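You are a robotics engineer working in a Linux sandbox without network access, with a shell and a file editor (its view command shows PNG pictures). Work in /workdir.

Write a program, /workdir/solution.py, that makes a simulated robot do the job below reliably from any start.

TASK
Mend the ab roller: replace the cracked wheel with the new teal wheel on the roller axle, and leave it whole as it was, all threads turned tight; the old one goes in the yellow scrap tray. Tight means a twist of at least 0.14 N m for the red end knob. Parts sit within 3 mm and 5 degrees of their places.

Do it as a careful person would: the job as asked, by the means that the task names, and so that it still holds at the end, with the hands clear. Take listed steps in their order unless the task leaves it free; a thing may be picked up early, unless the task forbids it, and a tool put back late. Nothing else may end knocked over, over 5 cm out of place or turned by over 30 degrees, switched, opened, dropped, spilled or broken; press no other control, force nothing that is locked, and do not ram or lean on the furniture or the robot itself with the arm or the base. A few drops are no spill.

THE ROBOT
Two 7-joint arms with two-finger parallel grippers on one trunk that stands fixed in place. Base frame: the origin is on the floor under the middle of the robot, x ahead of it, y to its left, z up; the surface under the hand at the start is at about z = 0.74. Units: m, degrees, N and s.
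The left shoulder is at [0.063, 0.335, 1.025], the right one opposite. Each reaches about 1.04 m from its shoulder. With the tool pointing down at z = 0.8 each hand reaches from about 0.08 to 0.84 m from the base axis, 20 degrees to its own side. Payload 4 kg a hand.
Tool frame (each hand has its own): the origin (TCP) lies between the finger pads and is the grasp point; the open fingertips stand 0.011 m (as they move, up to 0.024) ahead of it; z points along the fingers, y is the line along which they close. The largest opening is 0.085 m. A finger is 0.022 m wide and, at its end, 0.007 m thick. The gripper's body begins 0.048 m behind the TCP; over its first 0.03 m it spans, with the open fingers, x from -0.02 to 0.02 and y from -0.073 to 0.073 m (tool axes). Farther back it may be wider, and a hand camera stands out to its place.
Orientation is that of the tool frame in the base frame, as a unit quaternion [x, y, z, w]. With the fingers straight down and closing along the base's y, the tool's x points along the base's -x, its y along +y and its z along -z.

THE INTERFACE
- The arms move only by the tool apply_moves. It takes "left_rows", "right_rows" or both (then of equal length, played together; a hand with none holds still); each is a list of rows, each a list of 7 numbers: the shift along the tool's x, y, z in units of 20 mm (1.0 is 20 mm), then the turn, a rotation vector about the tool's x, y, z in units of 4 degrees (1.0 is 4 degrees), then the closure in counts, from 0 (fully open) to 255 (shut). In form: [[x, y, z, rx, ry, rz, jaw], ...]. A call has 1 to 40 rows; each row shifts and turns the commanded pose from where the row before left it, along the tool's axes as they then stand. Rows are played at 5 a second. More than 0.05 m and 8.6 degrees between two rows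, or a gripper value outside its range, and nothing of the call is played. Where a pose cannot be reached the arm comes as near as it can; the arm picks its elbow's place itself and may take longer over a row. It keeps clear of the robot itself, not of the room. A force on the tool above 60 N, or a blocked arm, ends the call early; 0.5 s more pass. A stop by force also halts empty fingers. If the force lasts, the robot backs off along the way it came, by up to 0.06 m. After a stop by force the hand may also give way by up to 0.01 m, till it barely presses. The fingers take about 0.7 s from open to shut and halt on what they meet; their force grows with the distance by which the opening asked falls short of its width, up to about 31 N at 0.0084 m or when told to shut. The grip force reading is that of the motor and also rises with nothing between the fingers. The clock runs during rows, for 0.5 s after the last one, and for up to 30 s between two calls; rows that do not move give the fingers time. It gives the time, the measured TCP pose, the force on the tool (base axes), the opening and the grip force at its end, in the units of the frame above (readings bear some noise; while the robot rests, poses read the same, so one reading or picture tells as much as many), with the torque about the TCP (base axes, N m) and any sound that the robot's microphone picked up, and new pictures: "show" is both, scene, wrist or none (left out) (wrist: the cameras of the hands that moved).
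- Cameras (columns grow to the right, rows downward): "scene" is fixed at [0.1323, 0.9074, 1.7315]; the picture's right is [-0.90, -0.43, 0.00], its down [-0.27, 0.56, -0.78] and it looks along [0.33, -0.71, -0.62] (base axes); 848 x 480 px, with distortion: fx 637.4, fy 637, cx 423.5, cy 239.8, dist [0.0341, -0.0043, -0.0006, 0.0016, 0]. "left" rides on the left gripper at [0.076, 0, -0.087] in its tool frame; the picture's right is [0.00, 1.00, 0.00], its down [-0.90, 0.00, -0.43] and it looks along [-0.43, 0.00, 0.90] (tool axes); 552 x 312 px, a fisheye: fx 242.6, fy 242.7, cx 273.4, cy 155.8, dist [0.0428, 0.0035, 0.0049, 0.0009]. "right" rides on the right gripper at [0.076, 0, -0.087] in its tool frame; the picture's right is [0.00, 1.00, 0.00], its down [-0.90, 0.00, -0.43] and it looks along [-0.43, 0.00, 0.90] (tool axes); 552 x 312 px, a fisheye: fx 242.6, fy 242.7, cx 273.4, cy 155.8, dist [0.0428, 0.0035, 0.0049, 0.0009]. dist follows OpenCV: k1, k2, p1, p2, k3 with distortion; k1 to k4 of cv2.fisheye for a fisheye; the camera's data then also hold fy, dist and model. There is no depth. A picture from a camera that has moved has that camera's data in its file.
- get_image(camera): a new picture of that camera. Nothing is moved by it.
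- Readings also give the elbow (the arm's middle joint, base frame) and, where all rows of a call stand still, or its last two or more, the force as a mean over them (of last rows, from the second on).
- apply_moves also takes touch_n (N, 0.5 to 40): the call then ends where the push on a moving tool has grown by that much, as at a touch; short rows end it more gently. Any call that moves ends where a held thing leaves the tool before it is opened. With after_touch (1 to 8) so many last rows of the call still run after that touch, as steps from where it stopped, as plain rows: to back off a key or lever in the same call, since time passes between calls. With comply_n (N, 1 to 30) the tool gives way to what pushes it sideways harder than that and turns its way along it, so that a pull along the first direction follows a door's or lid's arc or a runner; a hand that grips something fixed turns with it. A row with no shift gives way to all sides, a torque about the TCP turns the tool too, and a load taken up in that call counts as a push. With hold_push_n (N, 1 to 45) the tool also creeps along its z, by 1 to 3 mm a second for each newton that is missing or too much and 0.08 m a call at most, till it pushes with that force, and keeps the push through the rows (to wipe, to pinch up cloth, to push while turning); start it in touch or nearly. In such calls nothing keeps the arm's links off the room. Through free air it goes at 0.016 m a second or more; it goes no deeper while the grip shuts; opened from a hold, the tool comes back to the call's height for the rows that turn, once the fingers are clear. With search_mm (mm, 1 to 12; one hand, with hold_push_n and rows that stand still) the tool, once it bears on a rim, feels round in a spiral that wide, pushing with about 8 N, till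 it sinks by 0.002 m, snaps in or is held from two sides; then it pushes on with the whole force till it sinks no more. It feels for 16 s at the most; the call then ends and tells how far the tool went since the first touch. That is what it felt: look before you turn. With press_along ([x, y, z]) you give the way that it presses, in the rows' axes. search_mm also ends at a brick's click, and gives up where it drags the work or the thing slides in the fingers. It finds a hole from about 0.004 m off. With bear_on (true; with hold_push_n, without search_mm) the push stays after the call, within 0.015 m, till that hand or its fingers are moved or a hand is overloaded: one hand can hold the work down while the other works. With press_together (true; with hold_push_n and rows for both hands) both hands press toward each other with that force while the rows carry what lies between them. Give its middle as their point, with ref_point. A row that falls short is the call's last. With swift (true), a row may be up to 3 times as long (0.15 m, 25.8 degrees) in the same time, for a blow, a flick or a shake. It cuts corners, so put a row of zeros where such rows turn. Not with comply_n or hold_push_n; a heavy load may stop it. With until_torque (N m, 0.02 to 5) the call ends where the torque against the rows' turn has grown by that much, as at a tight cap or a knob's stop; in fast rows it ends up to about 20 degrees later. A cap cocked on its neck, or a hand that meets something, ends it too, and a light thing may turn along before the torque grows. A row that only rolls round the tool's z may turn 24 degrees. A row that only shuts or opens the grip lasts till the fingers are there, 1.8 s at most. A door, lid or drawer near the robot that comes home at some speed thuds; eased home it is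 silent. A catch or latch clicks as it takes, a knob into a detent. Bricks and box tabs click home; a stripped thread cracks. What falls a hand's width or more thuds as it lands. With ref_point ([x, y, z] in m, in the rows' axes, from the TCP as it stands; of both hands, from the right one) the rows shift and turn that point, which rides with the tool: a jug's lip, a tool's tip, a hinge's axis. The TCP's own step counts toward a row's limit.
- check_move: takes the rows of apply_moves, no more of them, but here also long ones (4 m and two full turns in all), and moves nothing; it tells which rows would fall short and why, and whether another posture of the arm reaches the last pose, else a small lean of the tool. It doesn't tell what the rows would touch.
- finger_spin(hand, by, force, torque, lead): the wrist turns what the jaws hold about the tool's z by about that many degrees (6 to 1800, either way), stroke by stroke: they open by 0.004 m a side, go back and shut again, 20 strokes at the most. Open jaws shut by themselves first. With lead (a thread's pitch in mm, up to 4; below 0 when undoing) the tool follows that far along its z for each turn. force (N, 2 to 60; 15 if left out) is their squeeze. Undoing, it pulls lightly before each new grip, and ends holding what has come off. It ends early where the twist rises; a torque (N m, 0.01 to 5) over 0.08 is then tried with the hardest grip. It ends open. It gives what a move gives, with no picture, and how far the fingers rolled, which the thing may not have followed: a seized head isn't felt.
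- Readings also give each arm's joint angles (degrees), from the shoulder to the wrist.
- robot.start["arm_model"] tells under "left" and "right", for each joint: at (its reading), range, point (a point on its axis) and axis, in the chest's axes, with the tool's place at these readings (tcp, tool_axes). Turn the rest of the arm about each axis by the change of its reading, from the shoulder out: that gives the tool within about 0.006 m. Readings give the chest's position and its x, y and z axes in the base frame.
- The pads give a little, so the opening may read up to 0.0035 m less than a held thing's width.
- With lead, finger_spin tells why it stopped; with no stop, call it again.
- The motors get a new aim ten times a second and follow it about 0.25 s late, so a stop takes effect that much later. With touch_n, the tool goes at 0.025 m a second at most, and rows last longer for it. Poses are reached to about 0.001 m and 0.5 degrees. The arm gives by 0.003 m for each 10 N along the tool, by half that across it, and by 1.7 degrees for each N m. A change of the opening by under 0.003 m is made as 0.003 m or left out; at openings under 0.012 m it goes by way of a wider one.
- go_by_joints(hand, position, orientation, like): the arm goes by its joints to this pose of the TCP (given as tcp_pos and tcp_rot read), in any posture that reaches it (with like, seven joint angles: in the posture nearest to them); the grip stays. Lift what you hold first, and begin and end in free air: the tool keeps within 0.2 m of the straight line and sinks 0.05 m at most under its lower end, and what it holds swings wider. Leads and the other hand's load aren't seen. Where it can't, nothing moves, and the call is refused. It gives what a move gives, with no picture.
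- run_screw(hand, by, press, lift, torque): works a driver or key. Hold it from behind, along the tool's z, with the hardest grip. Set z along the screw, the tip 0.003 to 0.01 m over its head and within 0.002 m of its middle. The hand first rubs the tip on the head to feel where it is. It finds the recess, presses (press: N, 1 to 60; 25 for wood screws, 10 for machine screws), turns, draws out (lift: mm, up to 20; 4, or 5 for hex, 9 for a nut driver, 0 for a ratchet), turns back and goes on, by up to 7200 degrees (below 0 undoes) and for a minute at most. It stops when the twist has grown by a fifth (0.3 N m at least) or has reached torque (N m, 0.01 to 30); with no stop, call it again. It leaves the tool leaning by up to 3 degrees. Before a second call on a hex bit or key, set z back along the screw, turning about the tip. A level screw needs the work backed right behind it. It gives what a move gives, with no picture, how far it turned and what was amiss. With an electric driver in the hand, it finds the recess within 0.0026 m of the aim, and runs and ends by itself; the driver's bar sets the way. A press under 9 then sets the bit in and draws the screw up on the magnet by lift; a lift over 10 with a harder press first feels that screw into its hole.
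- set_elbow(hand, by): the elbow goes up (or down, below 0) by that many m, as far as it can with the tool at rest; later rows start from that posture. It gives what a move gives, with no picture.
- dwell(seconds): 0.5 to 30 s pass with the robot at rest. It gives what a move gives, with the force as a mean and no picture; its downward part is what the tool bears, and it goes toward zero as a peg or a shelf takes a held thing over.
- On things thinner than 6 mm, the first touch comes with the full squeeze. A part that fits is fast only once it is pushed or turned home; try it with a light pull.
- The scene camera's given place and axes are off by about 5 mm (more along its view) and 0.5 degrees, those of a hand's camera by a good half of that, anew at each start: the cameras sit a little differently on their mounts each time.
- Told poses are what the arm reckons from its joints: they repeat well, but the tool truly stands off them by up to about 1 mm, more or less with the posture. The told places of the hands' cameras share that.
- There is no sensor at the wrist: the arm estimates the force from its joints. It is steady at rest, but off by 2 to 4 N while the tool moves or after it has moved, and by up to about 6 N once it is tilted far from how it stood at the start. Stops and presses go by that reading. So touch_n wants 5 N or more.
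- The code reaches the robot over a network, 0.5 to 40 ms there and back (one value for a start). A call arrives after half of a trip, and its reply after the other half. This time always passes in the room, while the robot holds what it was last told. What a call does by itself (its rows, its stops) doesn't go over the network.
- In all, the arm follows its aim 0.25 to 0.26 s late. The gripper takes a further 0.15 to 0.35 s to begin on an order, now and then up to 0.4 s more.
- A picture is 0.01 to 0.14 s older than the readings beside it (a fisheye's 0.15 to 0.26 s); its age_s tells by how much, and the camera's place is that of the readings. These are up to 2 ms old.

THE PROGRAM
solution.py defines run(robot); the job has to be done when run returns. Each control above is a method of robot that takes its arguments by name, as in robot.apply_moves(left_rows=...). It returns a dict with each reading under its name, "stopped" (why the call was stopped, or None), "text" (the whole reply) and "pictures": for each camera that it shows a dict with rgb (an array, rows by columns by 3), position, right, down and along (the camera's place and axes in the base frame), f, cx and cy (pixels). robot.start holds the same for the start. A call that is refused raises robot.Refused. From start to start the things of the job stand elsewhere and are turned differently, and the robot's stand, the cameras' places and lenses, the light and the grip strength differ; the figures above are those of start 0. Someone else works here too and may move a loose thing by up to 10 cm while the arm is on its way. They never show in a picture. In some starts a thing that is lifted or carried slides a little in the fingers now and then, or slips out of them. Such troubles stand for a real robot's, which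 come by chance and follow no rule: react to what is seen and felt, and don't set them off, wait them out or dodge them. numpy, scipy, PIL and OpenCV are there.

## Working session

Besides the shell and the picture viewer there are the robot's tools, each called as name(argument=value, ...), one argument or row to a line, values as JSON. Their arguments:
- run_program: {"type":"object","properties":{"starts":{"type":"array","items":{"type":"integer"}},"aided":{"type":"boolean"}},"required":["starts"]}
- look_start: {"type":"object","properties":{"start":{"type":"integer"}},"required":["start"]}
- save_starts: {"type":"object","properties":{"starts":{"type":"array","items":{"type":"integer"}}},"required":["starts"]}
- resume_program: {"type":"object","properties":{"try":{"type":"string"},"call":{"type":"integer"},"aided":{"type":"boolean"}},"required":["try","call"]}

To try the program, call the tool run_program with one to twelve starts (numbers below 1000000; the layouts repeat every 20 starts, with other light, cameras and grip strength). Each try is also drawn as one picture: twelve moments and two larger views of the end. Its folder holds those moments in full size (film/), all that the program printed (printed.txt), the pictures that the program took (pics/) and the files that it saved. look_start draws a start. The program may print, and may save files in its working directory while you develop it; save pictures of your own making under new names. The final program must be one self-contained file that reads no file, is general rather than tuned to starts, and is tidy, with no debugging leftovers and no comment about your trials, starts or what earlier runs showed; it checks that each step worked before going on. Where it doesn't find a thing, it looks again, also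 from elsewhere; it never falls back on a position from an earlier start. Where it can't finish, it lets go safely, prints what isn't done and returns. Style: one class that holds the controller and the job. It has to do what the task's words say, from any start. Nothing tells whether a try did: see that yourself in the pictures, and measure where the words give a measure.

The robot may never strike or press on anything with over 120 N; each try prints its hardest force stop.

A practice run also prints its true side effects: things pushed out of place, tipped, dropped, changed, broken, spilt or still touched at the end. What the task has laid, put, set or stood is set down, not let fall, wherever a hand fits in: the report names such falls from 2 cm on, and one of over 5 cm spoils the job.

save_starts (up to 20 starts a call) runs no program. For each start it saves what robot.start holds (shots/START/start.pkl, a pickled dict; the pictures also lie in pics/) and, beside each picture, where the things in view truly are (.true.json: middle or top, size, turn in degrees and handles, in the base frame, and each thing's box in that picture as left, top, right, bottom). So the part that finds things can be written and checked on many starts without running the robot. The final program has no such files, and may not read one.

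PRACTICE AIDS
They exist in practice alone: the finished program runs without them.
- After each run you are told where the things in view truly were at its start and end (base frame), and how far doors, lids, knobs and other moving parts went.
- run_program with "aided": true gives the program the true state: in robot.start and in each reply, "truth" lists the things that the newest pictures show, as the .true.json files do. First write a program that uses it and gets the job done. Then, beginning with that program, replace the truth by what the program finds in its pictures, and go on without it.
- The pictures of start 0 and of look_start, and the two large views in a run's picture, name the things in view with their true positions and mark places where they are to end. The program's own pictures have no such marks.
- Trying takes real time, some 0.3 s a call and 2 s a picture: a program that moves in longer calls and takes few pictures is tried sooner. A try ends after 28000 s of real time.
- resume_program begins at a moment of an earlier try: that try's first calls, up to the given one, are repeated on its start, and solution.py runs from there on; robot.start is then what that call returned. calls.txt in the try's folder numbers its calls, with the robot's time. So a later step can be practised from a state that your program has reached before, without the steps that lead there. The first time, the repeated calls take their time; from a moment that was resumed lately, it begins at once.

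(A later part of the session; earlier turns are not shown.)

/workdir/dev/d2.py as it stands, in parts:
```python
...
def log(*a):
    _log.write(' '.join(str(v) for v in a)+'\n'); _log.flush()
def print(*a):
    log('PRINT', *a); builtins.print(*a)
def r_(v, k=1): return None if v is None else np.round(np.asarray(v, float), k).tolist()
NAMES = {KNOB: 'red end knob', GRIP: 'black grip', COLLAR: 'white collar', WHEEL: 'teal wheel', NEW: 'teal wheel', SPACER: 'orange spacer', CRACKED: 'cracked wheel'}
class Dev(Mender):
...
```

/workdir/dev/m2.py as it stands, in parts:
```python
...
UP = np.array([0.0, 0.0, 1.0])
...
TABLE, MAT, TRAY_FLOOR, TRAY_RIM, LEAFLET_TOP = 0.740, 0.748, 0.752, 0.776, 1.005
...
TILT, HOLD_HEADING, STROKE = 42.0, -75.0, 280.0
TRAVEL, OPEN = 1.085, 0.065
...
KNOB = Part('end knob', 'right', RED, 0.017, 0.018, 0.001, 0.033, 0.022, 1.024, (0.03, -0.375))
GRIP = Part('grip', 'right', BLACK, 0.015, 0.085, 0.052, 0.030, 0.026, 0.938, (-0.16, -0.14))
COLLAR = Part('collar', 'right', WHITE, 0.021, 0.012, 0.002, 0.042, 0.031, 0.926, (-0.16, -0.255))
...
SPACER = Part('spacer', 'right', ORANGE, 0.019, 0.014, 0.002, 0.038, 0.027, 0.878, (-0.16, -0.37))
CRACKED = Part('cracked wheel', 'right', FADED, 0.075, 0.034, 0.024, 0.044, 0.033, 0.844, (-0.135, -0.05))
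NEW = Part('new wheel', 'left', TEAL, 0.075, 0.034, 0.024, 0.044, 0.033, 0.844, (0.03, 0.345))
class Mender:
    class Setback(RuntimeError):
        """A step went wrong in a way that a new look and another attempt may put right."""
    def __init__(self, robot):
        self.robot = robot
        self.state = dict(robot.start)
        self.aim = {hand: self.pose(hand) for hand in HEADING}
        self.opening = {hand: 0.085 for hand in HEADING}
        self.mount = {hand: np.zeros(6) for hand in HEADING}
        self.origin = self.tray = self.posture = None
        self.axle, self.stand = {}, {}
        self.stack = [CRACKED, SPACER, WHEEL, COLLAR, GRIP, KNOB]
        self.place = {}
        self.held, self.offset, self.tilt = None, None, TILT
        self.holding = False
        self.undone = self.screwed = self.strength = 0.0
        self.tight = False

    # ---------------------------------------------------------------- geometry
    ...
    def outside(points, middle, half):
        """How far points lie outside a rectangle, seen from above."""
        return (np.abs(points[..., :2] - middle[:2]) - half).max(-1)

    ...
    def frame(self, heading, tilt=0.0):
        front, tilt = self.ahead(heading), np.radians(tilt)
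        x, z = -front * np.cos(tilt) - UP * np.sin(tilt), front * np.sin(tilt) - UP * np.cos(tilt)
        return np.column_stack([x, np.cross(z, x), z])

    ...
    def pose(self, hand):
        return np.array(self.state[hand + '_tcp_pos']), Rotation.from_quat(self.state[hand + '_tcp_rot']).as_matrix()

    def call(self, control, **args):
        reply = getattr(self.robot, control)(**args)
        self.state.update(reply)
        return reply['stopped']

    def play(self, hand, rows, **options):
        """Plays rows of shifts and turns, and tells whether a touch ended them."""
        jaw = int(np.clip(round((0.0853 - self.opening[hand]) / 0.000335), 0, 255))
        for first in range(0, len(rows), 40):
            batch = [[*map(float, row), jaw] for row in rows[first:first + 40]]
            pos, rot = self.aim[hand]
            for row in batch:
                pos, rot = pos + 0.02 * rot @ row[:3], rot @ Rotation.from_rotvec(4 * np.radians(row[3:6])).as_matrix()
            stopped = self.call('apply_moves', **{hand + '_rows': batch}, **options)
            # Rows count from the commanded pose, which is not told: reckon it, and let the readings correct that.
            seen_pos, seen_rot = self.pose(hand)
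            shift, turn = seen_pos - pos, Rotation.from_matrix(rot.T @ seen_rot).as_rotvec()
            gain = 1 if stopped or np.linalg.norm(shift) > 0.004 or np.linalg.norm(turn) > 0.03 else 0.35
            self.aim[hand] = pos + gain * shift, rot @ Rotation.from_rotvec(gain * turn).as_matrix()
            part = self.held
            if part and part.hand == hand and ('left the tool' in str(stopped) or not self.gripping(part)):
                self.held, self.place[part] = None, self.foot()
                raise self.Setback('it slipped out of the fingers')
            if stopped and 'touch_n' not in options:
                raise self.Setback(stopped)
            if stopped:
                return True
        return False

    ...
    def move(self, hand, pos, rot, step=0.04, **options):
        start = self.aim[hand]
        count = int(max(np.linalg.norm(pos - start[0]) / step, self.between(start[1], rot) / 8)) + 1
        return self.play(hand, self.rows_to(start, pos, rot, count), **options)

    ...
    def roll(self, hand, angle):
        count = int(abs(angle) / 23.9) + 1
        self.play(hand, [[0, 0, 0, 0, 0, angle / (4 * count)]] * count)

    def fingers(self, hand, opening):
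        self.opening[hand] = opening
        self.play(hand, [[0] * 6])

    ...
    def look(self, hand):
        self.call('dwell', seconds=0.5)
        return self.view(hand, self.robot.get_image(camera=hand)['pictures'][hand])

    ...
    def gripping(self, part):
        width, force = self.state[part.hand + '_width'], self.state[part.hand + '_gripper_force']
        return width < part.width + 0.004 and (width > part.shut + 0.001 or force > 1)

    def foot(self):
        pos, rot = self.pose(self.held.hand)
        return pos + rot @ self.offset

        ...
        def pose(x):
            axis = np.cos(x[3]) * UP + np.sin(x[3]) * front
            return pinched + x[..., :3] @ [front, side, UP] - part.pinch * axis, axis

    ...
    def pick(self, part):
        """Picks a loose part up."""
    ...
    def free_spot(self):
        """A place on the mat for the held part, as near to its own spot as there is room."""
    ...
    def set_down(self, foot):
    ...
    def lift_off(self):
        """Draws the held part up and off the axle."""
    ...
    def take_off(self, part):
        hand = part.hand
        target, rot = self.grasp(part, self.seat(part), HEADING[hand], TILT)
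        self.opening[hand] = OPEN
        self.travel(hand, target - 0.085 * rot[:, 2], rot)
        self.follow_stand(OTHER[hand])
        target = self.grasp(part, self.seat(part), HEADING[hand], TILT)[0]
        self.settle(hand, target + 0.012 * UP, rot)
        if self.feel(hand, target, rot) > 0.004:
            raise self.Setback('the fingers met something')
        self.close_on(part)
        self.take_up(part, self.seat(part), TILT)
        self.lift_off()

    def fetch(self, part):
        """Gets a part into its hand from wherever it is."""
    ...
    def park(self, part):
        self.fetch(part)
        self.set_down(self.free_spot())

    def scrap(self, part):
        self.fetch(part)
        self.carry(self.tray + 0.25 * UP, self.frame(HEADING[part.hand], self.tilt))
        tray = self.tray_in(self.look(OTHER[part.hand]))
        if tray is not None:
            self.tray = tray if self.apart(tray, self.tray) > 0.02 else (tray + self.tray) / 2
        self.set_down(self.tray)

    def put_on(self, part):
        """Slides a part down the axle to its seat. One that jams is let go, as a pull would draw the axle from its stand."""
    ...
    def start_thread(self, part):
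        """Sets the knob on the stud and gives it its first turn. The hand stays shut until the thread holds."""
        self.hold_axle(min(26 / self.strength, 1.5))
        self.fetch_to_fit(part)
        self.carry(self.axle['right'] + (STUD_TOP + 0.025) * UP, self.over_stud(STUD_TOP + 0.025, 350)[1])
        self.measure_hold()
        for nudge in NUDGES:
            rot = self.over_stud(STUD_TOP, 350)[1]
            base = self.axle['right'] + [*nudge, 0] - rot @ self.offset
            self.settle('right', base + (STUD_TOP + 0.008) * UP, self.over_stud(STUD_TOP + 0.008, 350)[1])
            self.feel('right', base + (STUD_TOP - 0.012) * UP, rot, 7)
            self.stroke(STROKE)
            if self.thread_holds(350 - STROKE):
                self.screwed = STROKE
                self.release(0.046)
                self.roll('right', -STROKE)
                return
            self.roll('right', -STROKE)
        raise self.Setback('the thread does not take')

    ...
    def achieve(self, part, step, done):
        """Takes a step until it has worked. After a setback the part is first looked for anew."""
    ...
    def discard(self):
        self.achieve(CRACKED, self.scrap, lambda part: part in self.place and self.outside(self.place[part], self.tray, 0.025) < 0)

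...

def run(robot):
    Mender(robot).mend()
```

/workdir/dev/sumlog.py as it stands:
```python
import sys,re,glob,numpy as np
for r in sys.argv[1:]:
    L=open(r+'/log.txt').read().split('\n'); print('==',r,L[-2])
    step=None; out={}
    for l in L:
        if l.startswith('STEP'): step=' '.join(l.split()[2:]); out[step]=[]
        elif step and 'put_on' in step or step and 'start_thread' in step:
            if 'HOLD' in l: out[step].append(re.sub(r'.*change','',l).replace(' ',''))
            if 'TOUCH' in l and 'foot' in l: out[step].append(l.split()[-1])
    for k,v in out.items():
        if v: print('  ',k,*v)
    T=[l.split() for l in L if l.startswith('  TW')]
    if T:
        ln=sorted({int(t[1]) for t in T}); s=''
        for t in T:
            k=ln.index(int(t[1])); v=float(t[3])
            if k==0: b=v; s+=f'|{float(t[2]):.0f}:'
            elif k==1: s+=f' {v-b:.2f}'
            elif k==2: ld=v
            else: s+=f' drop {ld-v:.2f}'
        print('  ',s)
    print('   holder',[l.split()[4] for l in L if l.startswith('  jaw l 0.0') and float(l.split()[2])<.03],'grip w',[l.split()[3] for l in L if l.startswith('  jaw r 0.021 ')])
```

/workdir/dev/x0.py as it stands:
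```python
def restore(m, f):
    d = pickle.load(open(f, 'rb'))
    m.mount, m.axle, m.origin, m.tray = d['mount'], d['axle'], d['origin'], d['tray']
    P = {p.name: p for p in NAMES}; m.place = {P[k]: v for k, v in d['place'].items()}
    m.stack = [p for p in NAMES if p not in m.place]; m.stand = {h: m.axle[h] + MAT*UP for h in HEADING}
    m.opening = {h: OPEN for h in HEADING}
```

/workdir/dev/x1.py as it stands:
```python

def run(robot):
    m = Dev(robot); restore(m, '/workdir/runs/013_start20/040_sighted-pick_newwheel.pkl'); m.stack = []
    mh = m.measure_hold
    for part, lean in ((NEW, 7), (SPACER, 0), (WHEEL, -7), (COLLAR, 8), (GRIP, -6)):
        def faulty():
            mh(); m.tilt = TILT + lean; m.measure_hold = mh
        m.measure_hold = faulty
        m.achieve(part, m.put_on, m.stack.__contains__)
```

```bash
cd /workdir/runs; for r in 017_start*; do echo -n "$r: "; grep -E "jaw r 0.026 " $r/log.txt | awk '{printf "%s/%s  ", $4,$5}'; echo -n " | holder "; grep -E "jaw l 0.0[12]" $r/log.txt | awk '{printf "%s:%s/%s  ", $3,$4,$5}';  grep "  TW" $r/log.txt | awk '{printf "%s ", $8}' | awk '{print "LF", $1, $2,$5, $NF}'; done; python3 ../dev/sumlog.py 017_start* | grep -E "\|2240|drop|grip put_on|start_thread" | sed -E 's/.*\|1960/|1960/; s/\[[^ ]*tilt[0-9]//' | cut -c1-120 | paste - - - 
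```

```text
017_start32: 0.0284/10.1  0.0267/3.4   | holder 0.0174:0.0295/39.9  0.0245:0.0295/19.0  LF 19.4 19.3 19.1 19.3
017_start33: 0.0287/10.2  0.0273/3.3   | holder 0.0174:0.0297/35.9  0.0239:0.0297/20.8  LF 20.7 20.5 21.8 21.2
017_start34: 0.0287/16.6  0.0262/5.7   | holder 0.0174:0.0297/41.8  0.0248:0.0297/27.6  LF 28.3 28.0 28.0 24.3
017_start35: 0.0289/9.0  0.0243/24.3  0.0267/4.6   | holder 0.0174:0.0297/32.9  0.0234:0.0297/26.0  LF 25.4 25.2 26.1 31.2
017_start36: 0.0289/6.7  0.0272/1.9   | holder 0.0174:0.0296/25.7  0.0215:0.0296/25.3  LF 25.6 25.1 25.7 25.9
017_start37: 0.0288/7.2  0.0273/2.8   | holder 0.0174:0.0296/28.9  0.0224:0.0296/22.8  LF 22.6 23.0 23.0 23.3
017_start38: 0.0287/8.2  0.0273/2.0   | holder 0.0174:0.0297/28.5  0.0223:0.0297/19.8  LF 20.0 19.9 20.1 17.7
017_start39: 0.0288/7.7  0.0271/2.6   | holder 0.0174:0.0297/30.3  0.0228:0.0297/17.7  LF 17.5 18.1 18.3 18.5
017_start40: 0.0289/9.2  0.0267/3.8   | holder 0.0174:0.0297/36.9  0.0241:0.0297/21.4  LF 21.4 21.6 21.0 21.4
017_start41: 0.0293/8.4  0.0277/2.5   | holder 0.0174:0.0296/28.6  0.0224:0.0296/23.2  LF 22.6 22.6 22.7 22.3
017_start42: 0.0288/7.5  0.0273/3.3   | holder 0.0174:0.0296/27.6  0.0221:0.0296/26.4  LF 26.6 26.7 26.2 26.2
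017_start46: 0.0283/8.7  0.0271/2.7   | holder 0.0174:0.0295/27.7  0.0221:0.0295/27.1  LF 27.2 27.5 26.5 26.8
   grip put_on  0.9376	   end knob start_thread  1.0277 1.0270	|1960: 0.01 -0.08 -0.05 -0.11 -0.07 0.20 drop 0.25|2170: 0.48 drop 0.21
   grip put_on  0.9375	   end knob start_thread  1.0295 1.0286	|1960: 0.12 -0.09 -0.15 -0.10 -0.08 0.10 0.29 drop 0.54|2205: 0.39 drop 0.36
   grip put_on  0.9378	   end knob start_thread  1.0279 1.0267	|1960: 0.24 drop 0.05|1995: -0.04 -0.04 0.01 -0.04 0.28 drop 0.40|2170: 0.49 drop 0.49
   grip put_on  0.9376	   end knob start_thread  1.0293 1.0284	|1960: 0.04 0.06 0.01 0.09 0.01 0.11 0.37 drop 0.51|2205: 0.42 drop 0.50
   grip put_on  0.9377	   end knob start_thread  1.0288 1.0281	|1960: 0.01 -0.02 -0.06 -0.25 -0.04 0.15 0.42 drop 0.43|2205: 0.43 drop 0.45
   grip put_on  0.9374	   end knob start_thread  1.0300 1.0291	|1960: -0.12 -0.07 -0.04 -0.20 -0.07 0.01 0.26 drop 0.54|2205: 0.47 drop 0.36
   grip put_on  0.9375	   end knob start_thread  1.0290 1.0281	   |280: -0.01 drop 0.00|560: -0.20 drop 0.04|840: 0.04 drop -0.00|1120: -0.14 drop 0.02|1400: 0.12 drop 0.01|1680: 0.07
   grip put_on  0.9376	   end knob start_thread  1.0301 1.0289	|1960: 0.07 0.00 0.07 0.02 0.11 0.27 drop 0.42|2170: 0.29 drop 0.27
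   grip put_on  0.9384	   end knob start_thread  1.0305 1.0297	|1960: -0.05 -0.14 -0.11 -0.02 0.08 0.04 0.08 0.15 drop 0.24|2240: 0.31 drop 0.31
   grip put_on  0.9378	   end knob start_thread  1.0297 1.0286	|1960: 0.05 0.14 0.02 0.14 0.21 drop 0.20|2135: 0.12 0.22 drop 0.29
   grip put_on  0.9381	   end knob start_thread  1.0293 1.0284	|1960: -0.01 -0.05 0.03 -0.12 0.10 0.08 0.36 drop 0.49|2205: 0.16 0.43 drop 0.52
   grip put_on  0.9407	   end knob start_thread  1.0297 1.0287	|1960: -0.06 -0.03 -0.04 -0.03 0.12 0.20 drop 0.46|2170: 0.21 drop 0.21
```

```bash
cd /workdir/runs; f(){ sed -E 's/ J \[[^]]*\]//; s/; the commanded pose is now the measured one//; s/ axle \(.*//; s/ F \[[^]]*\]//' | cut -c1-140; }; for s in 37 46 42; do echo == $s; grep -B2 -A3 -E '!!.*row [2-9]' 017_start$s/log.txt | f; done
```

```text
== 37
  HOLD collar change [-0.9, -0.3, 0.3] tilt 42.0 share 0.83 err [-1.9, -0.9, 0.2] tilt 0
  SPOT [-0.16, -0.255, 0.748]
  !! 311.1 apply_moves stopped in row 8 (right hand): the held thing left the tool thud
PRINT collar: it slipped out of the fingers; trying again
  jaw r 0.065 0.0645 0.1 [2.8, -1.0, 0.6]
  go r [0.3784, -0.316, 1.1546] err [-0.1, 0.1, 0.6] 0.2  
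--
  SPOT [-0.1, 0.195, 0.748]
  go l [0.4374, 0.1817, 1.1062] err [-0.3, -0.7, -0.4] 0.3  
  !! 342.2 apply_moves stopped in row 7 (left hand): the held thing left the tool None
PRINT upper wheel: it slipped out of the fingers; trying again
  jaw l 0.065 0.0649 0.0 [-1.1, -2.9, 0.8]
  go l [0.4382, 0.2146, 0.923] err [-0.6, 0.3, -0.0] 0.2  
== 46
  jaw l 0.033 0.042 28.2 [0.8, 0.8, 0.9]
  go l [0.5416, 0.1806, 0.8161] err [-0.2, -0.2, -0.2] 0.2  
  !! 528.3 apply_moves stopped in row 8 (left hand): the held thing left the tool thud
PRINT upper wheel: it slipped out of the fingers; trying again
  jaw l 0.065 0.0643 0.1 [0.7, -0.3, 0.6]
  go l [0.542, 0.2126, 1.1579] err [-0.2, -0.1, -0.2] 0.2  
== 42
  jaw l 0.033 0.042 21.9 [-0.9, -1.4, -1.4]
  go l [0.5329, 0.2363, 0.8161] err [-0.1, -0.3, -0.1] 0.3  
  !! 534.5 apply_moves stopped in row 5 (left hand): the held thing left the tool None
PRINT upper wheel: it slipped out of the fingers; trying again
  jaw l 0.065 0.0651 0.0 [1.0, -0.5, -1.2]
  go l [0.533, 0.2702, 1.0306] err [0.3, -0.1, 0.9] 0.0  
```

```bash
cd /workdir; python3 - <<'E'
s=open('dev/m2.py').read()
def rep(a,b):
    global s
    assert s.count(a)==1,(s.count(a),a); s=s.replace(a,b)
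rep('''            part = self.held
            if part and part.hand == hand and ('left the tool' in str(stopped) or not self.gripping(part)):
                self.held, self.place[part] = None, self.foot()
                raise self.Setback('it slipped out of the fingers')
            if stopped and 'touch_n' not in options:
                raise self.Setback(stopped)
''','''            part, loose = self.held, 'left the tool' in str(stopped)
            if loose:
                self.call('dwell', seconds=1)
            if part and part.hand == hand and not self.gripping(part):
                self.held, self.place[part] = None, self.foot()
                raise self.Setback('it slipped out of the fingers')
            if loose or stopped and 'touch_n' not in options:
                raise self.Setback('the hold on it gave way' if loose else stopped)
''')
rep('''            self.lift_off()
            raise self.Setback('it does not go onto the axle')''','''            self.lift_off()
            self.park(part)
            raise self.Setback('it does not go onto the axle')''')
rep('''            self.roll('right', -STROKE)
        raise self.Setback('the thread does not take')''','''            self.roll('right', -STROKE)
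        self.set_down(self.free_spot())
        raise self.Setback('the thread does not take')''')
rep('''        self.set_down(self.tray)
''','''        self.set_down(self.tray)
        self.scrapped = self.outside(self.place[part], self.tray, 0.025) < 0
''')
rep("self.achieve(CRACKED, self.scrap, lambda part: part in self.place and self.outside(self.place[part], self.tray, 0.025) < 0)","self.achieve(CRACKED, self.scrap, lambda part: self.scrapped)")
rep("        self.tight = False\n","        self.scrapped = self.tight = False\n")
open('dev/m2.py','w').write(s)
open('dev/x1.py','w').write('''
def run(robot):
    m = Dev(robot); restore(m, sorted(__import__('glob').glob('/workdir/runs/017_start33/*sighted-pick_spacer.pkl'))[0]); m.stack = [NEW]
    rng = np.random.default_rng(1)
    def show(part):
        m.move('right', np.r_[m.pose('right')[0][:2], 1.1], m.frame(90, 0)); m.look('right')
        t = [t for t in m.truth if t['name'] == NAMES[part]]
        print(part.name, [(t_['centre'], t_['tilt']) for t_ in t]); return t[0] if t else None
    for part in (KNOB, COLLAR, SPACER, GRIP):
        m.cur = part; home = m.place[part].copy()
        for h in (.03, .1, .2, .3, .3):
            m.pick(part); rot = m.pose('right')[1]
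            m.move('right', home + h*UP - rot @ m.offset, rot); m.held = None; m.fingers('right', OPEN)
            print(h, r_(home, 3), end=' '); t = show(part)
            if not t or t['tilt'] > 10: m.place[part] = np.array(t['centre']) if t else home; break
            m.place[part] = np.r_[t['centre'][:2], MAT]
''')
d=open('dev/d2.py').read()
d=d.replace("def print(*a):\n    log('PRINT', *a); builtins.print(*a)","def print(*a, **k):\n    log('PRINT', *a); builtins.print(*a, **k)")
open('dev/d2.py','w').write(d)
E
cat dev/m2.py dev/d2.py dev/x0.py dev/x1.py > solution.py; cd runs; t=$(grep "STEP.*spacer put_on" 017_start33/log.txt | cut -d' ' -f2); grep " $t s" 017_start33/calls.txt
```

```text
286 451.9 s apply_moves
```

resume_program(
  try="017_start33",
  call=286,
  aided=true,
)

```text
start 33: the program ran to its end; ended at 780 s after 308 calls; force stops 0; side effects: none; picture: runs/018_start33/film.png
truly, at the start (base frame, m): teal wheel middle [0.465, 0.117, 0.765], turned 71.0 degrees; orange spacer middle [0.49, -0.07, 0.885], turned -90.0 degrees; teal wheel middle [0.49, -0.07, 0.909], turned -90.0 degrees; white collar middle [0.49, -0.07, 0.932], turned -90.0 degrees; black grip middle [0.49, -0.07, 0.98], turned -90.0 degrees; red end knob middle [0.49, -0.07, 1.033], turned -90.0 degrees; cracked wheel middle [0.49, -0.07, 0.861], turned -90.0 degrees; scrap top [0.5, -0.285, 0.752], turned -90.0 degrees; roller axle middle [0.49, -0.07, 0.894], turned -90.0 degrees; repair stand middle [0.49, -0.07, 0.773], turned -90.0 degrees; ab roller board middle [0.44, -0.07, 0.744], turned -90.0 degrees; leaflet middle [0.715, -0.07, 0.873], turned -90.0 degrees
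truly, at the end (base frame, m): teal wheel middle [0.49, -0.07, 0.861], turned 71.0 degrees; orange spacer middle [0.331, -0.444, 0.755], turned -74.0 degrees; teal wheel middle [0.392, 0.12, 0.765], turned -87.0 degrees; white collar middle [0.316, -0.332, 0.754], turned -83.0 degrees; black grip middle [0.386, -0.205, 0.782], turned -84.0 degrees; red end knob middle [0.521, -0.45, 0.757], turned 88.0 degrees; cracked wheel middle [0.504, -0.289, 0.769], turned -87.0 degrees; scrap top [0.5, -0.285, 0.752], turned -90.0 degrees; roller axle middle [0.49, -0.071, 0.894], turned -86.0 degrees; repair stand middle [0.49, -0.07, 0.773], turned -90.0 degrees; ab roller board middle [0.44, -0.07, 0.744], turned -90.0 degrees; leaflet middle [0.715, -0.07, 0.873], turned -90.0 degrees; yellow scrap tray middle [0.5, -0.285, 0.762], turned -90.0 degrees
0.03 [0.521, -0.452, 0.748] end knob [([0.52, -0.449, 0.757], 0)]
0.1 [0.521, -0.452, 0.748] end knob [([0.52, -0.45, 0.757], 0)]
0.2 [0.521, -0.452, 0.748] end knob [([0.521, -0.45, 0.757], 0)]
0.3 [0.521, -0.452, 0.748] end knob [([0.521, -0.45, 0.757], 0)]
0.3 [0.521, -0.452, 0.748] end knob [([0.521, -0.45, 0.757], 0)]
0.03 [0.332, -0.33, 0.748] collar [([0.331, -0.329, 0.754], 0)]
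0.1 [0.332, -0.33, 0.748] collar [([0.335, -0.329, 0.754], 0)]
0.2 [0.332, -0.33, 0.748] collar [([0.331, -0.329, 0.754], 0)]
0.3 [0.332, -0.33, 0.748] collar [([0.342, -0.318, 0.754], 0)]
0.3 [0.332, -0.33, 0.748] collar [([0.316, -0.332, 0.754], 0)]
0.03 [0.332, -0.446, 0.748] spacer [([0.331, -0.444, 0.755], 0)]
0.1 [0.332, -0.446, 0.748] spacer [([0.332, -0.444, 0.755], 0)]
0.2 [0.332, -0.446, 0.748] spacer [([0.326, -0.443, 0.755], 0)]
0.3 [0.332, -0.446, 0.748] spacer [([0.34, -0.443, 0.755], 0)]
0.3 [0.332, -0.446, 0.748] spacer [([0.331, -0.444, 0.755], 0)]
0.03 [0.331, -0.215, 0.748] grip [([0.326, -0.213, 0.79], 0)]
0.1 [0.331, -0.215, 0.748] grip [([0.329, -0.213, 0.79], 0)]
0.2 [0.331, -0.215, 0.748] grip [([0.386, -0.205, 0.782], 60)]
```

```bash
cd /workdir; cat dev/m2.py dev/d2.py > solution.py
```

```text
(no output)
```

run_program(
  starts=[43,44,45,47,48,49,50,51,52,53,54,55],
  aided=true,
)

```text
start 43: the program ran to its end; ended at 857 s after 530 calls; force stops 0; side effects: none; picture: runs/019_start43/film.png
truly, at the start (base frame, m): teal wheel middle [0.517, 0.311, 0.765], turned 96.0 degrees; orange spacer middle [0.54, 0.08, 0.885], turned -90.0 degrees; teal wheel middle [0.54, 0.08, 0.909], turned -90.0 degrees; white collar middle [0.54, 0.08, 0.932], turned -90.0 degrees; black grip middle [0.54, 0.08, 0.98], turned -90.0 degrees; red end knob middle [0.54, 0.08, 1.033], turned -90.0 degrees; cracked wheel middle [0.54, 0.08, 0.861], turned -90.0 degrees; scrap top [0.55, -0.135, 0.752], turned -90.0 degrees; roller axle middle [0.54, 0.08, 0.894], turned -90.0 degrees; yellow scrap tray middle [0.55, -0.135, 0.762], turned -90.0 degrees; repair stand middle [0.54, 0.08, 0.773], turned -90.0 degrees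; ab roller board middle [0.49, 0.08, 0.744], turned -90.0 degrees
truly, at the end (base frame, m): teal wheel middle [0.54, 0.08, 0.861], turned 24.0 degrees; teal wheel middle [0.54, 0.08, 0.909], turned -159.0 degrees; white collar middle [0.54, 0.08, 0.932], turned -159.0 degrees; black grip middle [0.54, 0.08, 0.98], turned -160.0 degrees; red end knob middle [0.541, 0.08, 1.033], turned -85.0 degrees; cracked wheel middle [0.552, -0.14, 0.769], turned -88.0 degrees; scrap top [0.55, -0.135, 0.752], turned -90.0 degrees; roller axle middle [0.541, 0.08, 0.894], turned -160.0 degrees; yellow scrap tray middle [0.55, -0.135, 0.762], turned -90.0 degrees; repair stand middle [0.54, 0.08, 0.773], turned -90.0 degrees; ab roller board middle [0.49, 0.08, 0.744], turned -90.0 degrees; leaflet middle [0.765, 0.08, 0.873], turned -90.0 degrees
grip: the hold on it gave way; trying again
The roller is mended, its knob is tight and the cracked wheel lies in the tray.

start 44: the program ran to its end; ended at 781 s after 506 calls; force stops 0; side effects: none; picture: runs/019_start44/film.png
truly, at the start (base frame, m): teal wheel middle [0.414, 0.105, 0.765], turned -171.0 degrees; orange spacer middle [0.49, -0.12, 0.885], turned -90.0 degrees; teal wheel middle [0.49, -0.12, 0.909], turned -90.0 degrees; white collar middle [0.49, -0.12, 0.932], turned -90.0 degrees; black grip middle [0.49, -0.12, 0.98], turned -90.0 degrees; red end knob middle [0.49, -0.12, 1.033], turned -90.0 degrees; cracked wheel middle [0.49, -0.12, 0.861], turned -90.0 degrees; scrap top [0.5, -0.335, 0.752], turned -90.0 degrees; roller axle middle [0.49, -0.12, 0.894], turned -90.0 degrees; yellow scrap tray middle [0.5, -0.335, 0.762], turned -90.0 degrees; repair stand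 middle [0.49, -0.12, 0.773], turned -90.0 degrees; ab roller board middle [0.44, -0.12, 0.744], turned -90.0 degrees
truly, at the end (base frame, m): teal wheel middle [0.488, -0.12, 0.861], turned 79.0 degrees; orange spacer middle [0.488, -0.12, 0.885], turned 162.0 degrees; teal wheel middle [0.488, -0.119, 0.909], turned 162.0 degrees; white collar middle [0.488, -0.12, 0.932], turned 162.0 degrees; black grip middle [0.488, -0.119, 0.98], turned 162.0 degrees; red end knob middle [0.488, -0.12, 1.033], turned -123.0 degrees; cracked wheel middle [0.503, -0.342, 0.769], turned -87.0 degrees; scrap top [0.5, -0.335, 0.752], turned -90.0 degrees; roller axle middle [0.488, -0.12, 0.894], turned 161.0 degrees; yellow scrap tray middle [0.5, -0.335, 0.762], turned -90.0 degrees; repair stand middle [0.489, -0.12, 0.773], turned -90.0 degrees; ab roller board middle [0.44, -0.12, 0.744], turned -90.0 degrees; leaflet middle [0.715, -0.12, 0.873], turned -90.0 degrees
The roller is mended, its knob is tight and the cracked wheel lies in the tray.

start 45: the program ran to its end; ended at 841 s after 509 calls; force stops 0; side effects: none; picture: runs/019_start45/film.png
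truly, at the start (base frame, m): teal wheel middle [0.534, 0.223, 0.765], turned -126.0 degrees; orange spacer middle [0.59, 0.03, 0.885], turned -90.0 degrees; teal wheel middle [0.59, 0.03, 0.909], turned -90.0 degrees; white collar middle [0.59, 0.03, 0.932], turned -90.0 degrees; black grip middle [0.59, 0.03, 0.98], turned -90.0 degrees; red end knob middle [0.59, 0.03, 1.033], turned -90.0 degrees; cracked wheel middle [0.59, 0.03, 0.861], turned -90.0 degrees; scrap top [0.6, -0.185, 0.752], turned -90.0 degrees; roller axle middle [0.59, 0.03, 0.894], turned -90.0 degrees; ab roller board middle [0.54, 0.03, 0.744], turned -90.0 degrees; repair stand middle [0.59, 0.03, 0.773], turned -90.0 degrees
truly, at the end (base frame, m): teal wheel middle [0.589, 0.03, 0.861], turned -170.0 degrees; teal wheel middle [0.589, 0.031, 0.909], turned -134.0 degrees; white collar middle [0.59, 0.03, 0.932], turned -133.0 degrees; black grip middle [0.589, 0.03, 0.98], turned -133.0 degrees; red end knob middle [0.589, 0.03, 1.033], turned -54.0 degrees; cracked wheel middle [0.601, -0.191, 0.769], turned -89.0 degrees; scrap top [0.6, -0.185, 0.752], turned -90.0 degrees; yellow scrap tray middle [0.6, -0.185, 0.762], turned -90.0 degrees; repair stand middle [0.59, 0.03, 0.773], turned -90.0 degrees; ab roller board middle [0.54, 0.03, 0.744], turned -90.0 degrees; leaflet middle [0.815, 0.03, 0.873], turned -90.0 degrees
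The roller is mended, its knob is tight and the cracked wheel lies in the tray.

start 47: the program ran to its end; ended at 784 s after 512 calls; force stops 0; side effects: none; picture: runs/019_start47/film.png
truly, at the start (base frame, m): teal wheel middle [0.502, 0.22, 0.765], turned 25.0 degrees; orange spacer middle [0.49, -0.07, 0.885], turned -90.0 degrees; teal wheel middle [0.49, -0.07, 0.909], turned -90.0 degrees; white collar middle [0.49, -0.07, 0.932], turned -90.0 degrees; black grip middle [0.49, -0.07, 0.98], turned -90.0 degrees; red end knob middle [0.49, -0.07, 1.033], turned -90.0 degrees; cracked wheel middle [0.49, -0.07, 0.861], turned -90.0 degrees; scrap top [0.5, -0.285, 0.752], turned -90.0 degrees; roller axle middle [0.49, -0.07, 0.894], turned -90.0 degrees
truly, at the end (base frame, m): teal wheel middle [0.49, -0.07, 0.861], turned -23.0 degrees; teal wheel middle [0.489, -0.07, 0.909], turned -137.0 degrees; white collar middle [0.489, -0.07, 0.932], turned -136.0 degrees; black grip middle [0.489, -0.07, 0.98], turned -136.0 degrees; red end knob middle [0.489, -0.07, 1.033], turned -59.0 degrees; cracked wheel middle [0.502, -0.289, 0.769], turned -88.0 degrees; scrap top [0.5, -0.285, 0.752], turned -90.0 degrees; roller axle middle [0.489, -0.07, 0.894], turned -136.0 degrees; yellow scrap tray middle [0.5, -0.285, 0.762], turned -90.0 degrees; repair stand middle [0.489, -0.07, 0.773], turned -90.0 degrees; ab roller board middle [0.44, -0.07, 0.744], turned -90.0 degrees; leaflet middle [0.715, -0.07, 0.873], turned -90.0 degrees
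The roller is mended, its knob is tight and the cracked wheel lies in the tray.

start 48: the program ran to its end; ended at 820 s after 533 calls; force stops 0; side effects: none; picture: runs/019_start48/film.png
truly, at the start (base frame, m): teal wheel middle [0.476, 0.28, 0.765], turned 13.0 degrees; orange spacer middle [0.49, -0.02, 0.885], turned -90.0 degrees; teal wheel middle [0.49, -0.02, 0.909], turned -90.0 degrees; white collar middle [0.49, -0.02, 0.932], turned -90.0 degrees; black grip middle [0.49, -0.02, 0.98], turned -90.0 degrees; red end knob middle [0.49, -0.02, 1.033], turned -90.0 degrees; cracked wheel middle [0.49, -0.02, 0.861], turned -90.0 degrees; scrap top [0.5, -0.235, 0.752], turned -90.0 degrees; roller axle middle [0.49, -0.02, 0.894], turned -90.0 degrees
truly, at the end (base frame, m): teal wheel middle [0.49, -0.019, 0.861], turned -24.0 degrees; orange spacer middle [0.491, -0.019, 0.885], turned -131.0 degrees; teal wheel middle [0.49, -0.02, 0.909], turned -125.0 degrees; white collar middle [0.49, -0.02, 0.932], turned -127.0 degrees; black grip middle [0.49, -0.02, 0.98], turned -127.0 degrees; red end knob middle [0.49, -0.02, 1.033], turned -51.0 degrees; cracked wheel middle [0.501, -0.239, 0.769], turned -88.0 degrees; scrap top [0.5, -0.235, 0.752], turned -90.0 degrees; roller axle middle [0.49, -0.02, 0.894], turned -124.0 degrees; yellow scrap tray middle [0.5, -0.235, 0.762], turned -90.0 degrees; repair stand middle [0.49, -0.02, 0.773], turned -90.0 degrees; ab roller board middle [0.44, -0.02, 0.744], turned -90.0 degrees; leaflet middle [0.715, -0.02, 0.873], turned -90.0 degrees
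spacer: it is not where it was; trying again
The roller is mended, its knob is tight and the cracked wheel lies in the tray.

start 49: the program ran to its end; ended at 791 s after 507 calls; force stops 0; side effects: none; picture: runs/019_start49/film.png
truly, at the start (base frame, m): teal wheel middle [0.426, 0.267, 0.765], turned -153.0 degrees; orange spacer middle [0.49, 0.03, 0.885], turned -90.0 degrees; teal wheel middle [0.49, 0.03, 0.909], turned -90.0 degrees; white collar middle [0.49, 0.03, 0.932], turned -90.0 degrees; black grip middle [0.49, 0.03, 0.98], turned -90.0 degrees; red end knob middle [0.49, 0.03, 1.033], turned -90.0 degrees; cracked wheel middle [0.49, 0.03, 0.861], turned -90.0 degrees; scrap top [0.5, -0.185, 0.752], turned -90.0 degrees; roller axle middle [0.49, 0.03, 0.894], turned -90.0 degrees; repair stand middle [0.49, 0.03, 0.773], turned -90.0 degrees; yellow scrap tray middle [0.5, -0.185, 0.762], turned -90.0 degrees; ab roller board middle [0.44, 0.03, 0.744], turned -90.0 degrees
truly, at the end (base frame, m): teal wheel middle [0.49, 0.029, 0.861], turned 171.0 degrees; orange spacer middle [0.49, 0.028, 0.885], turned -122.0 degrees; teal wheel middle [0.49, 0.029, 0.909], turned -121.0 degrees; white collar middle [0.49, 0.028, 0.932], turned -121.0 degrees; black grip middle [0.489, 0.029, 0.98], turned -122.0 degrees; red end knob middle [0.49, 0.029, 1.033], turned -45.0 degrees; cracked wheel middle [0.502, -0.187, 0.769], turned -88.0 degrees; scrap top [0.5, -0.185, 0.752], turned -90.0 degrees; roller axle middle [0.49, 0.029, 0.894], turned -121.0 degrees; yellow scrap tray middle [0.5, -0.185, 0.762], turned -90.0 degrees; repair stand middle [0.489, 0.03, 0.773], turned -90.0 degrees; ab roller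 board middle [0.44, 0.03, 0.744], turned -90.0 degrees; leaflet middle [0.717, 0.032, 0.873], turned -90.0 degrees
The roller is mended, its knob is tight and the cracked wheel lies in the tray.

start 50: the program ran to its end; ended at 815 s after 517 calls; force stops 0; side effects: none; picture: runs/019_start50/film.png
truly, at the start (base frame, m): teal wheel middle [0.522, 0.205, 0.765], turned -86.0 degrees; orange spacer middle [0.49, 0.03, 0.885], turned -90.0 degrees; teal wheel middle [0.49, 0.03, 0.909], turned -90.0 degrees; white collar middle [0.49, 0.03, 0.932], turned -90.0 degrees; black grip middle [0.49, 0.03, 0.98], turned -90.0 degrees; red end knob middle [0.49, 0.03, 1.033], turned -90.0 degrees; cracked wheel middle [0.49, 0.03, 0.861], turned -90.0 degrees; scrap top [0.5, -0.185, 0.752], turned -90.0 degrees; roller axle middle [0.49, 0.03, 0.894], turned -90.0 degrees
truly, at the end (base frame, m): teal wheel middle [0.49, 0.031, 0.861], turned -126.0 degrees; orange spacer middle [0.49, 0.031, 0.885], turned -129.0 degrees; teal wheel middle [0.49, 0.031, 0.909], turned -127.0 degrees; white collar middle [0.49, 0.031, 0.932], turned -128.0 degrees; black grip middle [0.489, 0.031, 0.98], turned -128.0 degrees; red end knob middle [0.49, 0.03, 1.033], turned -52.0 degrees; cracked wheel middle [0.502, -0.19, 0.769], turned -88.0 degrees; scrap top [0.5, -0.185, 0.752], turned -90.0 degrees; roller axle middle [0.49, 0.03, 0.894], turned -128.0 degrees; yellow scrap tray middle [0.5, -0.185, 0.762], turned -90.0 degrees; repair stand middle [0.49, 0.03, 0.773], turned -90.0 degrees; ab roller board middle [0.44, 0.03, 0.744], turned -90.0 degrees; leaflet middle [0.715, 0.03, 0.873], turned -90.0 degrees
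The roller is mended, its knob is tight and the cracked wheel lies in the tray.

start 51: the program ran to its end; ended at 839 s after 541 calls; force stops 0; side effects: none; picture: runs/019_start51/film.png
truly, at the start (base frame, m): teal wheel middle [0.519, 0.206, 0.765], turned -41.0 degrees; orange spacer middle [0.59, -0.07, 0.885], turned -90.0 degrees; teal wheel middle [0.59, -0.07, 0.909], turned -90.0 degrees; white collar middle [0.59, -0.07, 0.932], turned -90.0 degrees; black grip middle [0.59, -0.07, 0.98], turned -90.0 degrees; red end knob middle [0.59, -0.07, 1.033], turned -90.0 degrees; cracked wheel middle [0.59, -0.07, 0.861], turned -90.0 degrees; scrap top [0.6, -0.285, 0.752], turned -90.0 degrees
truly, at the end (base frame, m): teal wheel middle [0.589, -0.069, 0.861], turned -114.0 degrees; orange spacer middle [0.589, -0.069, 0.885], turned -159.0 degrees; teal wheel middle [0.589, -0.069, 0.909], turned -157.0 degrees; white collar middle [0.589, -0.069, 0.932], turned -157.0 degrees; black grip middle [0.589, -0.069, 0.98], turned -157.0 degrees; red end knob middle [0.589, -0.069, 1.033], turned -80.0 degrees; cracked wheel middle [0.601, -0.29, 0.769], turned -90.0 degrees; scrap top [0.6, -0.285, 0.752], turned -90.0 degrees; roller axle middle [0.589, -0.069, 0.894], turned -158.0 degrees; yellow scrap tray middle [0.6, -0.285, 0.762], turned -90.0 degrees; repair stand middle [0.59, -0.07, 0.773], turned -90.0 degrees; ab roller board middle [0.54, -0.07, 0.744], turned -90.0 degrees; leaflet middle [0.815, -0.07, 0.873], turned -90.0 degrees
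new wheel: it is not where it was; trying again
grip: it slipped out of the fingers; trying again
The roller is mended, its knob is tight and the cracked wheel lies in the tray.

start 52: the program ran to its end; ended at 834 s after 527 calls; force stops 0; side effects: none; picture: runs/019_start52/film.png
truly, at the start (base frame, m): teal wheel middle [0.547, 0.114, 0.765], turned -36.0 degrees; orange spacer middle [0.64, -0.07, 0.885], turned -90.0 degrees; teal wheel middle [0.64, -0.07, 0.909], turned -90.0 degrees; white collar middle [0.64, -0.07, 0.932], turned -90.0 degrees; black grip middle [0.64, -0.07, 0.98], turned -90.0 degrees; red end knob middle [0.64, -0.07, 1.033], turned -90.0 degrees; cracked wheel middle [0.64, -0.07, 0.861], turned -90.0 degrees; scrap top [0.65, -0.285, 0.752], turned -90.0 degrees; roller axle middle [0.64, -0.07, 0.894], turned -90.0 degrees; ab roller board middle [0.59, -0.07, 0.744], turned -90.0 degrees; repair stand middle [0.64, -0.07, 0.773], turned -90.0 degrees
truly, at the end (base frame, m): teal wheel middle [0.64, -0.07, 0.861], turned -77.0 degrees; teal wheel middle [0.64, -0.069, 0.909], turned -129.0 degrees; white collar middle [0.64, -0.069, 0.932], turned -129.0 degrees; black grip middle [0.64, -0.069, 0.98], turned -130.0 degrees; red end knob middle [0.64, -0.07, 1.033], turned -53.0 degrees; cracked wheel middle [0.653, -0.288, 0.769], turned -89.0 degrees; scrap top [0.65, -0.285, 0.752], turned -90.0 degrees; roller axle middle [0.64, -0.07, 0.894], turned -129.0 degrees; yellow scrap tray middle [0.65, -0.285, 0.762], turned -90.0 degrees; repair stand middle [0.64, -0.07, 0.773], turned -90.0 degrees; ab roller board middle [0.59, -0.07, 0.744], turned -90.0 degrees; leaflet middle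 [0.865, -0.07, 0.873], turned -90.0 degrees
grip: the hold on it gave way; trying again
The roller is mended, its knob is tight and the cracked wheel lies in the tray.

start 53: the program ran to its end; ended at 799 s after 521 calls; force stops 0; side effects: none; picture: runs/019_start53/film.png
truly, at the start (base frame, m): teal wheel middle [0.465, 0.117, 0.765], turned 71.0 degrees; orange spacer middle [0.49, -0.07, 0.885], turned -90.0 degrees; teal wheel middle [0.49, -0.07, 0.909], turned -90.0 degrees; white collar middle [0.49, -0.07, 0.932], turned -90.0 degrees; black grip middle [0.49, -0.07, 0.98], turned -90.0 degrees; red end knob middle [0.49, -0.07, 1.033], turned -90.0 degrees; cracked wheel middle [0.49, -0.07, 0.861], turned -90.0 degrees; scrap top [0.5, -0.285, 0.752], turned -90.0 degrees; roller axle middle [0.49, -0.07, 0.894], turned -90.0 degrees
truly, at the end (base frame, m): teal wheel middle [0.489, -0.071, 0.861], turned 28.0 degrees; orange spacer middle [0.489, -0.071, 0.885], turned -132.0 degrees; teal wheel middle [0.489, -0.07, 0.909], turned -131.0 degrees; white collar middle [0.489, -0.071, 0.932], turned -133.0 degrees; black grip middle [0.489, -0.07, 0.98], turned -132.0 degrees; red end knob middle [0.489, -0.07, 1.033], turned -54.0 degrees; cracked wheel middle [0.501, -0.292, 0.769], turned -87.0 degrees; scrap top [0.5, -0.285, 0.752], turned -90.0 degrees; roller axle middle [0.489, -0.07, 0.894], turned -131.0 degrees; yellow scrap tray middle [0.5, -0.285, 0.762], turned -90.0 degrees; repair stand middle [0.489, -0.07, 0.773], turned -90.0 degrees; ab roller board middle [0.44, -0.07, 0.744], turned -90.0 degrees; leaflet middle [0.715, -0.07, 0.873], turned -90.0 degrees
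upper wheel: it is not where it was; trying again
The roller is mended, its knob is tight and the cracked wheel lies in the tray.

start 54: the program ran to its end; ended at 786 s after 509 calls; force stops 0; side effects: none; picture: runs/019_start54/film.png
truly, at the start (base frame, m): teal wheel middle [0.391, 0.118, 0.765], turned 27.0 degrees; orange spacer middle [0.49, -0.07, 0.885], turned -90.0 degrees; teal wheel middle [0.49, -0.07, 0.909], turned -90.0 degrees; white collar middle [0.49, -0.07, 0.932], turned -90.0 degrees; black grip middle [0.49, -0.07, 0.98], turned -90.0 degrees; red end knob middle [0.49, -0.07, 1.033], turned -90.0 degrees; cracked wheel middle [0.49, -0.07, 0.861], turned -90.0 degrees; scrap top [0.5, -0.285, 0.752], turned -90.0 degrees; roller axle middle [0.49, -0.07, 0.894], turned -90.0 degrees
truly, at the end (base frame, m): teal wheel middle [0.489, -0.071, 0.861], turned -44.0 degrees; orange spacer middle [0.49, -0.07, 0.885], turned -158.0 degrees; teal wheel middle [0.49, -0.07, 0.909], turned -157.0 degrees; white collar middle [0.49, -0.07, 0.932], turned -160.0 degrees; black grip middle [0.49, -0.07, 0.98], turned -156.0 degrees; red end knob middle [0.49, -0.07, 1.033], turned -82.0 degrees; cracked wheel middle [0.504, -0.295, 0.769], turned -86.0 degrees; scrap top [0.5, -0.285, 0.752], turned -90.0 degrees; roller axle middle [0.49, -0.07, 0.894], turned -156.0 degrees; yellow scrap tray middle [0.5, -0.285, 0.762], turned -90.0 degrees; repair stand middle [0.49, -0.07, 0.773], turned -90.0 degrees; ab roller board middle [0.44, -0.07, 0.744], turned -90.0 degrees; leaflet middle [0.715, -0.07, 0.873], turned -90.0 degrees
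The roller is mended, its knob is tight and the cracked wheel lies in the tray.

start 55: the program ran to its end; ended at 787 s after 514 calls; force stops 0; side effects: none; picture: runs/019_start55/film.png
truly, at the start (base frame, m): teal wheel middle [0.493, 0.206, 0.765], turned -19.0 degrees; orange spacer middle [0.49, -0.07, 0.885], turned -90.0 degrees; teal wheel middle [0.49, -0.07, 0.909], turned -90.0 degrees; white collar middle [0.49, -0.07, 0.932], turned -90.0 degrees; black grip middle [0.49, -0.07, 0.98], turned -90.0 degrees; red end knob middle [0.49, -0.07, 1.033], turned -90.0 degrees; cracked wheel middle [0.49, -0.07, 0.861], turned -90.0 degrees; scrap top [0.5, -0.285, 0.752], turned -90.0 degrees; roller axle middle [0.49, -0.07, 0.894], turned -90.0 degrees
truly, at the end (base frame, m): teal wheel middle [0.49, -0.071, 0.861], turned -94.0 degrees; teal wheel middle [0.49, -0.071, 0.909], turned -162.0 degrees; white collar middle [0.49, -0.071, 0.932], turned -164.0 degrees; black grip middle [0.489, -0.07, 0.98], turned -164.0 degrees; red end knob middle [0.49, -0.07, 1.033], turned -89.0 degrees; cracked wheel middle [0.504, -0.287, 0.769], turned -87.0 degrees; scrap top [0.5, -0.285, 0.752], turned -90.0 degrees; roller axle middle [0.49, -0.071, 0.894], turned -163.0 degrees; yellow scrap tray middle [0.5, -0.285, 0.762], turned -90.0 degrees; repair stand middle [0.49, -0.07, 0.773], turned -90.0 degrees; ab roller board middle [0.44, -0.07, 0.744], turned -90.0 degrees; leaflet middle [0.715, -0.07, 0.873], turned -90.0 degrees
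The roller is mended, its knob is tight and the cracked wheel lies in the tray.
```

```bash
cd /workdir/runs; f(){ sed -E 's/ J \[[^]]*\]//; s/; the commanded pose is now the measured one//; s/ axle \(.*//; s/ F \[[^]]*\]//' | cut -c1-140; }; for s in 43 51 52; do echo == $s; grep -B2 -A3 -E '!!' 019_start$s/log.txt | f; grep -A1 "LOOK.*search_grip" 019_start$s/log.txt | f; done; for r in 019_start*; do grep -E "jaw r 0.026 " $r/log.txt | awk '{printf "%s/%s ", $4,$5}'; echo -n "| "; done; echo; python3 ../dev/sumlog.py 019_start* | grep -E "drop" | sed -E 's/.*\|1960/|1960/' | cut -c1-150
```

```text
== 43
  LOC drum 9 [0.3799, -0.0639, 0.748] share 0.78 score 0.97 err [-0.1, 0.1, 0.5] tilt 0
  go r [0.3801, -0.0725, 0.8254] err [0.2, 0.2, 0.4] 0.3  
  !! 598.4 apply_moves stopped in row 1 (right hand): the held thing left the tool None
PRINT grip: the hold on it gave way; trying again
  jaw r 0.065 0.0647 0.0 [0.3, -1.4, -1.6]
  go r [0.3802, -0.1059, 0.8929] err [-0.6, -0.2, 0.0] 0.2  
LOOK 57 607.2 right search_grip w 0.0647
  LOC drum 5845 [0.3822, -0.0658, 0.748] share 1.0 score 0.87 err [1.2, -1.8, 0.5] tilt 0
== 51
  go r [0.5896, -0.0774, 1.0154] err [-0.3, 0.2, -0.3] 0.3  
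  jaw r 0.026 0.0285 9.2 [2.7, -1.3, 1.4]
  !! 292.0 apply_moves stopped in row 13 (right hand): the held thing left the tool None
PRINT grip: it slipped out of the fingers; trying again
  jaw r 0.065 0.0647 0.0 [2.3, -1.7, 1.5]
  go r [0.5891, -0.1114, 1.1444] err [0.3, -0.0, 0.2] 0.1  
LOOK 29 298.6 right search_grip w 0.0647
  LOC drum 49 [0.5891, -0.0691, 0.938] share 0.66 score 0.56 err [-0.9, 0.9, 0.5] tilt 0
== 52
  LOC drum 9 [0.4754, -0.21, 0.748] share 0.78 score 0.95 err [-0.6, -0.0, 0.5] tilt 0
  go r [0.4755, -0.218, 0.8254] err [-0.4, 0.1, 0.5] 0.2  
  !! 586.2 apply_moves stopped in row 1 (right hand): the held thing left the tool None
PRINT grip: the hold on it gave way; trying again
  jaw r 0.065 0.0654 0.0 [0.5, 0.4, 2.3]
  go r [0.4749, -0.2514, 0.8933] err [-0.1, -0.2, -0.1] 0.0  
LOOK 57 594.9 right search_grip w 0.065
  LOC drum 5814 [0.4754, -0.2106, 0.748] share 1.0 score 0.9 err [-0.6, -0.6, 0.5] tilt 0
0.0289/7.4 0.0272/2.6 | 0.0288/9.1 0.0271/2.8 | 0.0288/6.1 0.0272/3.0 | 0.0288/9.0 0.0273/2.7 | 0.0288/11.7 0.0264/4.9 | 0.0288/6.7 0.0272/2.5 | 0.0288/7.1 0.0272/2.3 | 0.0285/9.2 0.0285/8.9 0.0269/3.2 | 0.0289/10.1 0.0262/3.8 | 0.0289/5.9 0.0273/2.7 | 0.0292/11.7 0.0273/3.9 | 0.0289/7.3 0.0277/2.2 | 
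|1960: -0.02 -0.04 -0.03 -0.10 0.01 0.04 0.28 drop 0.38|2205: 0.29 drop 0.53
|1960: -0.04 -0.04 -0.04 -0.08 -0.10 0.12 0.37 drop 0.37|2205: 0.07 0.25 drop 0.36
|1960: 0.11 0.06 0.14 0.05 0.14 0.42 drop 0.37|2170: 0.39 drop 0.27
|1960: 0.02 -0.04 0.02 -0.03 0.09 0.60 drop 0.31|2170: 0.22 drop 0.18
|1960: 0.05 0.12 0.17 0.15 0.16 0.30 drop 0.48|2170: 0.45 drop 0.72
|1960: 0.00 -0.04 0.03 -0.03 -0.07 0.08 0.55 drop 0.29|2205: 0.24 drop 0.42
   |280: -0.08 drop 0.00|560: 0.03 drop -0.01|840: 0.10 drop 0.02|1120: -0.06 drop 0.03|1400: 0.13 drop 0.07|1680: -0.03 0.18 drop 0.04|1750: 0.26 dro
|1960: 0.01 0.11 0.01 -0.01 0.15 0.54 drop 0.41|2170: 0.34 drop 0.38
|1960: -0.04 0.03 -0.04 0.07 0.06 0.17 drop 0.40|2170: 0.34 drop 0.43
|1960: -0.06 0.03 -0.03 0.04 0.07 0.20 drop 0.37|2170: 0.22 drop 0.24
|1960: -0.04 -0.05 -0.03 -0.13 -0.01 0.28 drop 0.22|2170: 0.24 drop 0.23
|1960: -0.04 0.08 -0.00 -0.07 0.17 drop 0.14|2135: 0.05 0.24 drop 0.40|2205: 0.24 drop 0.35
```

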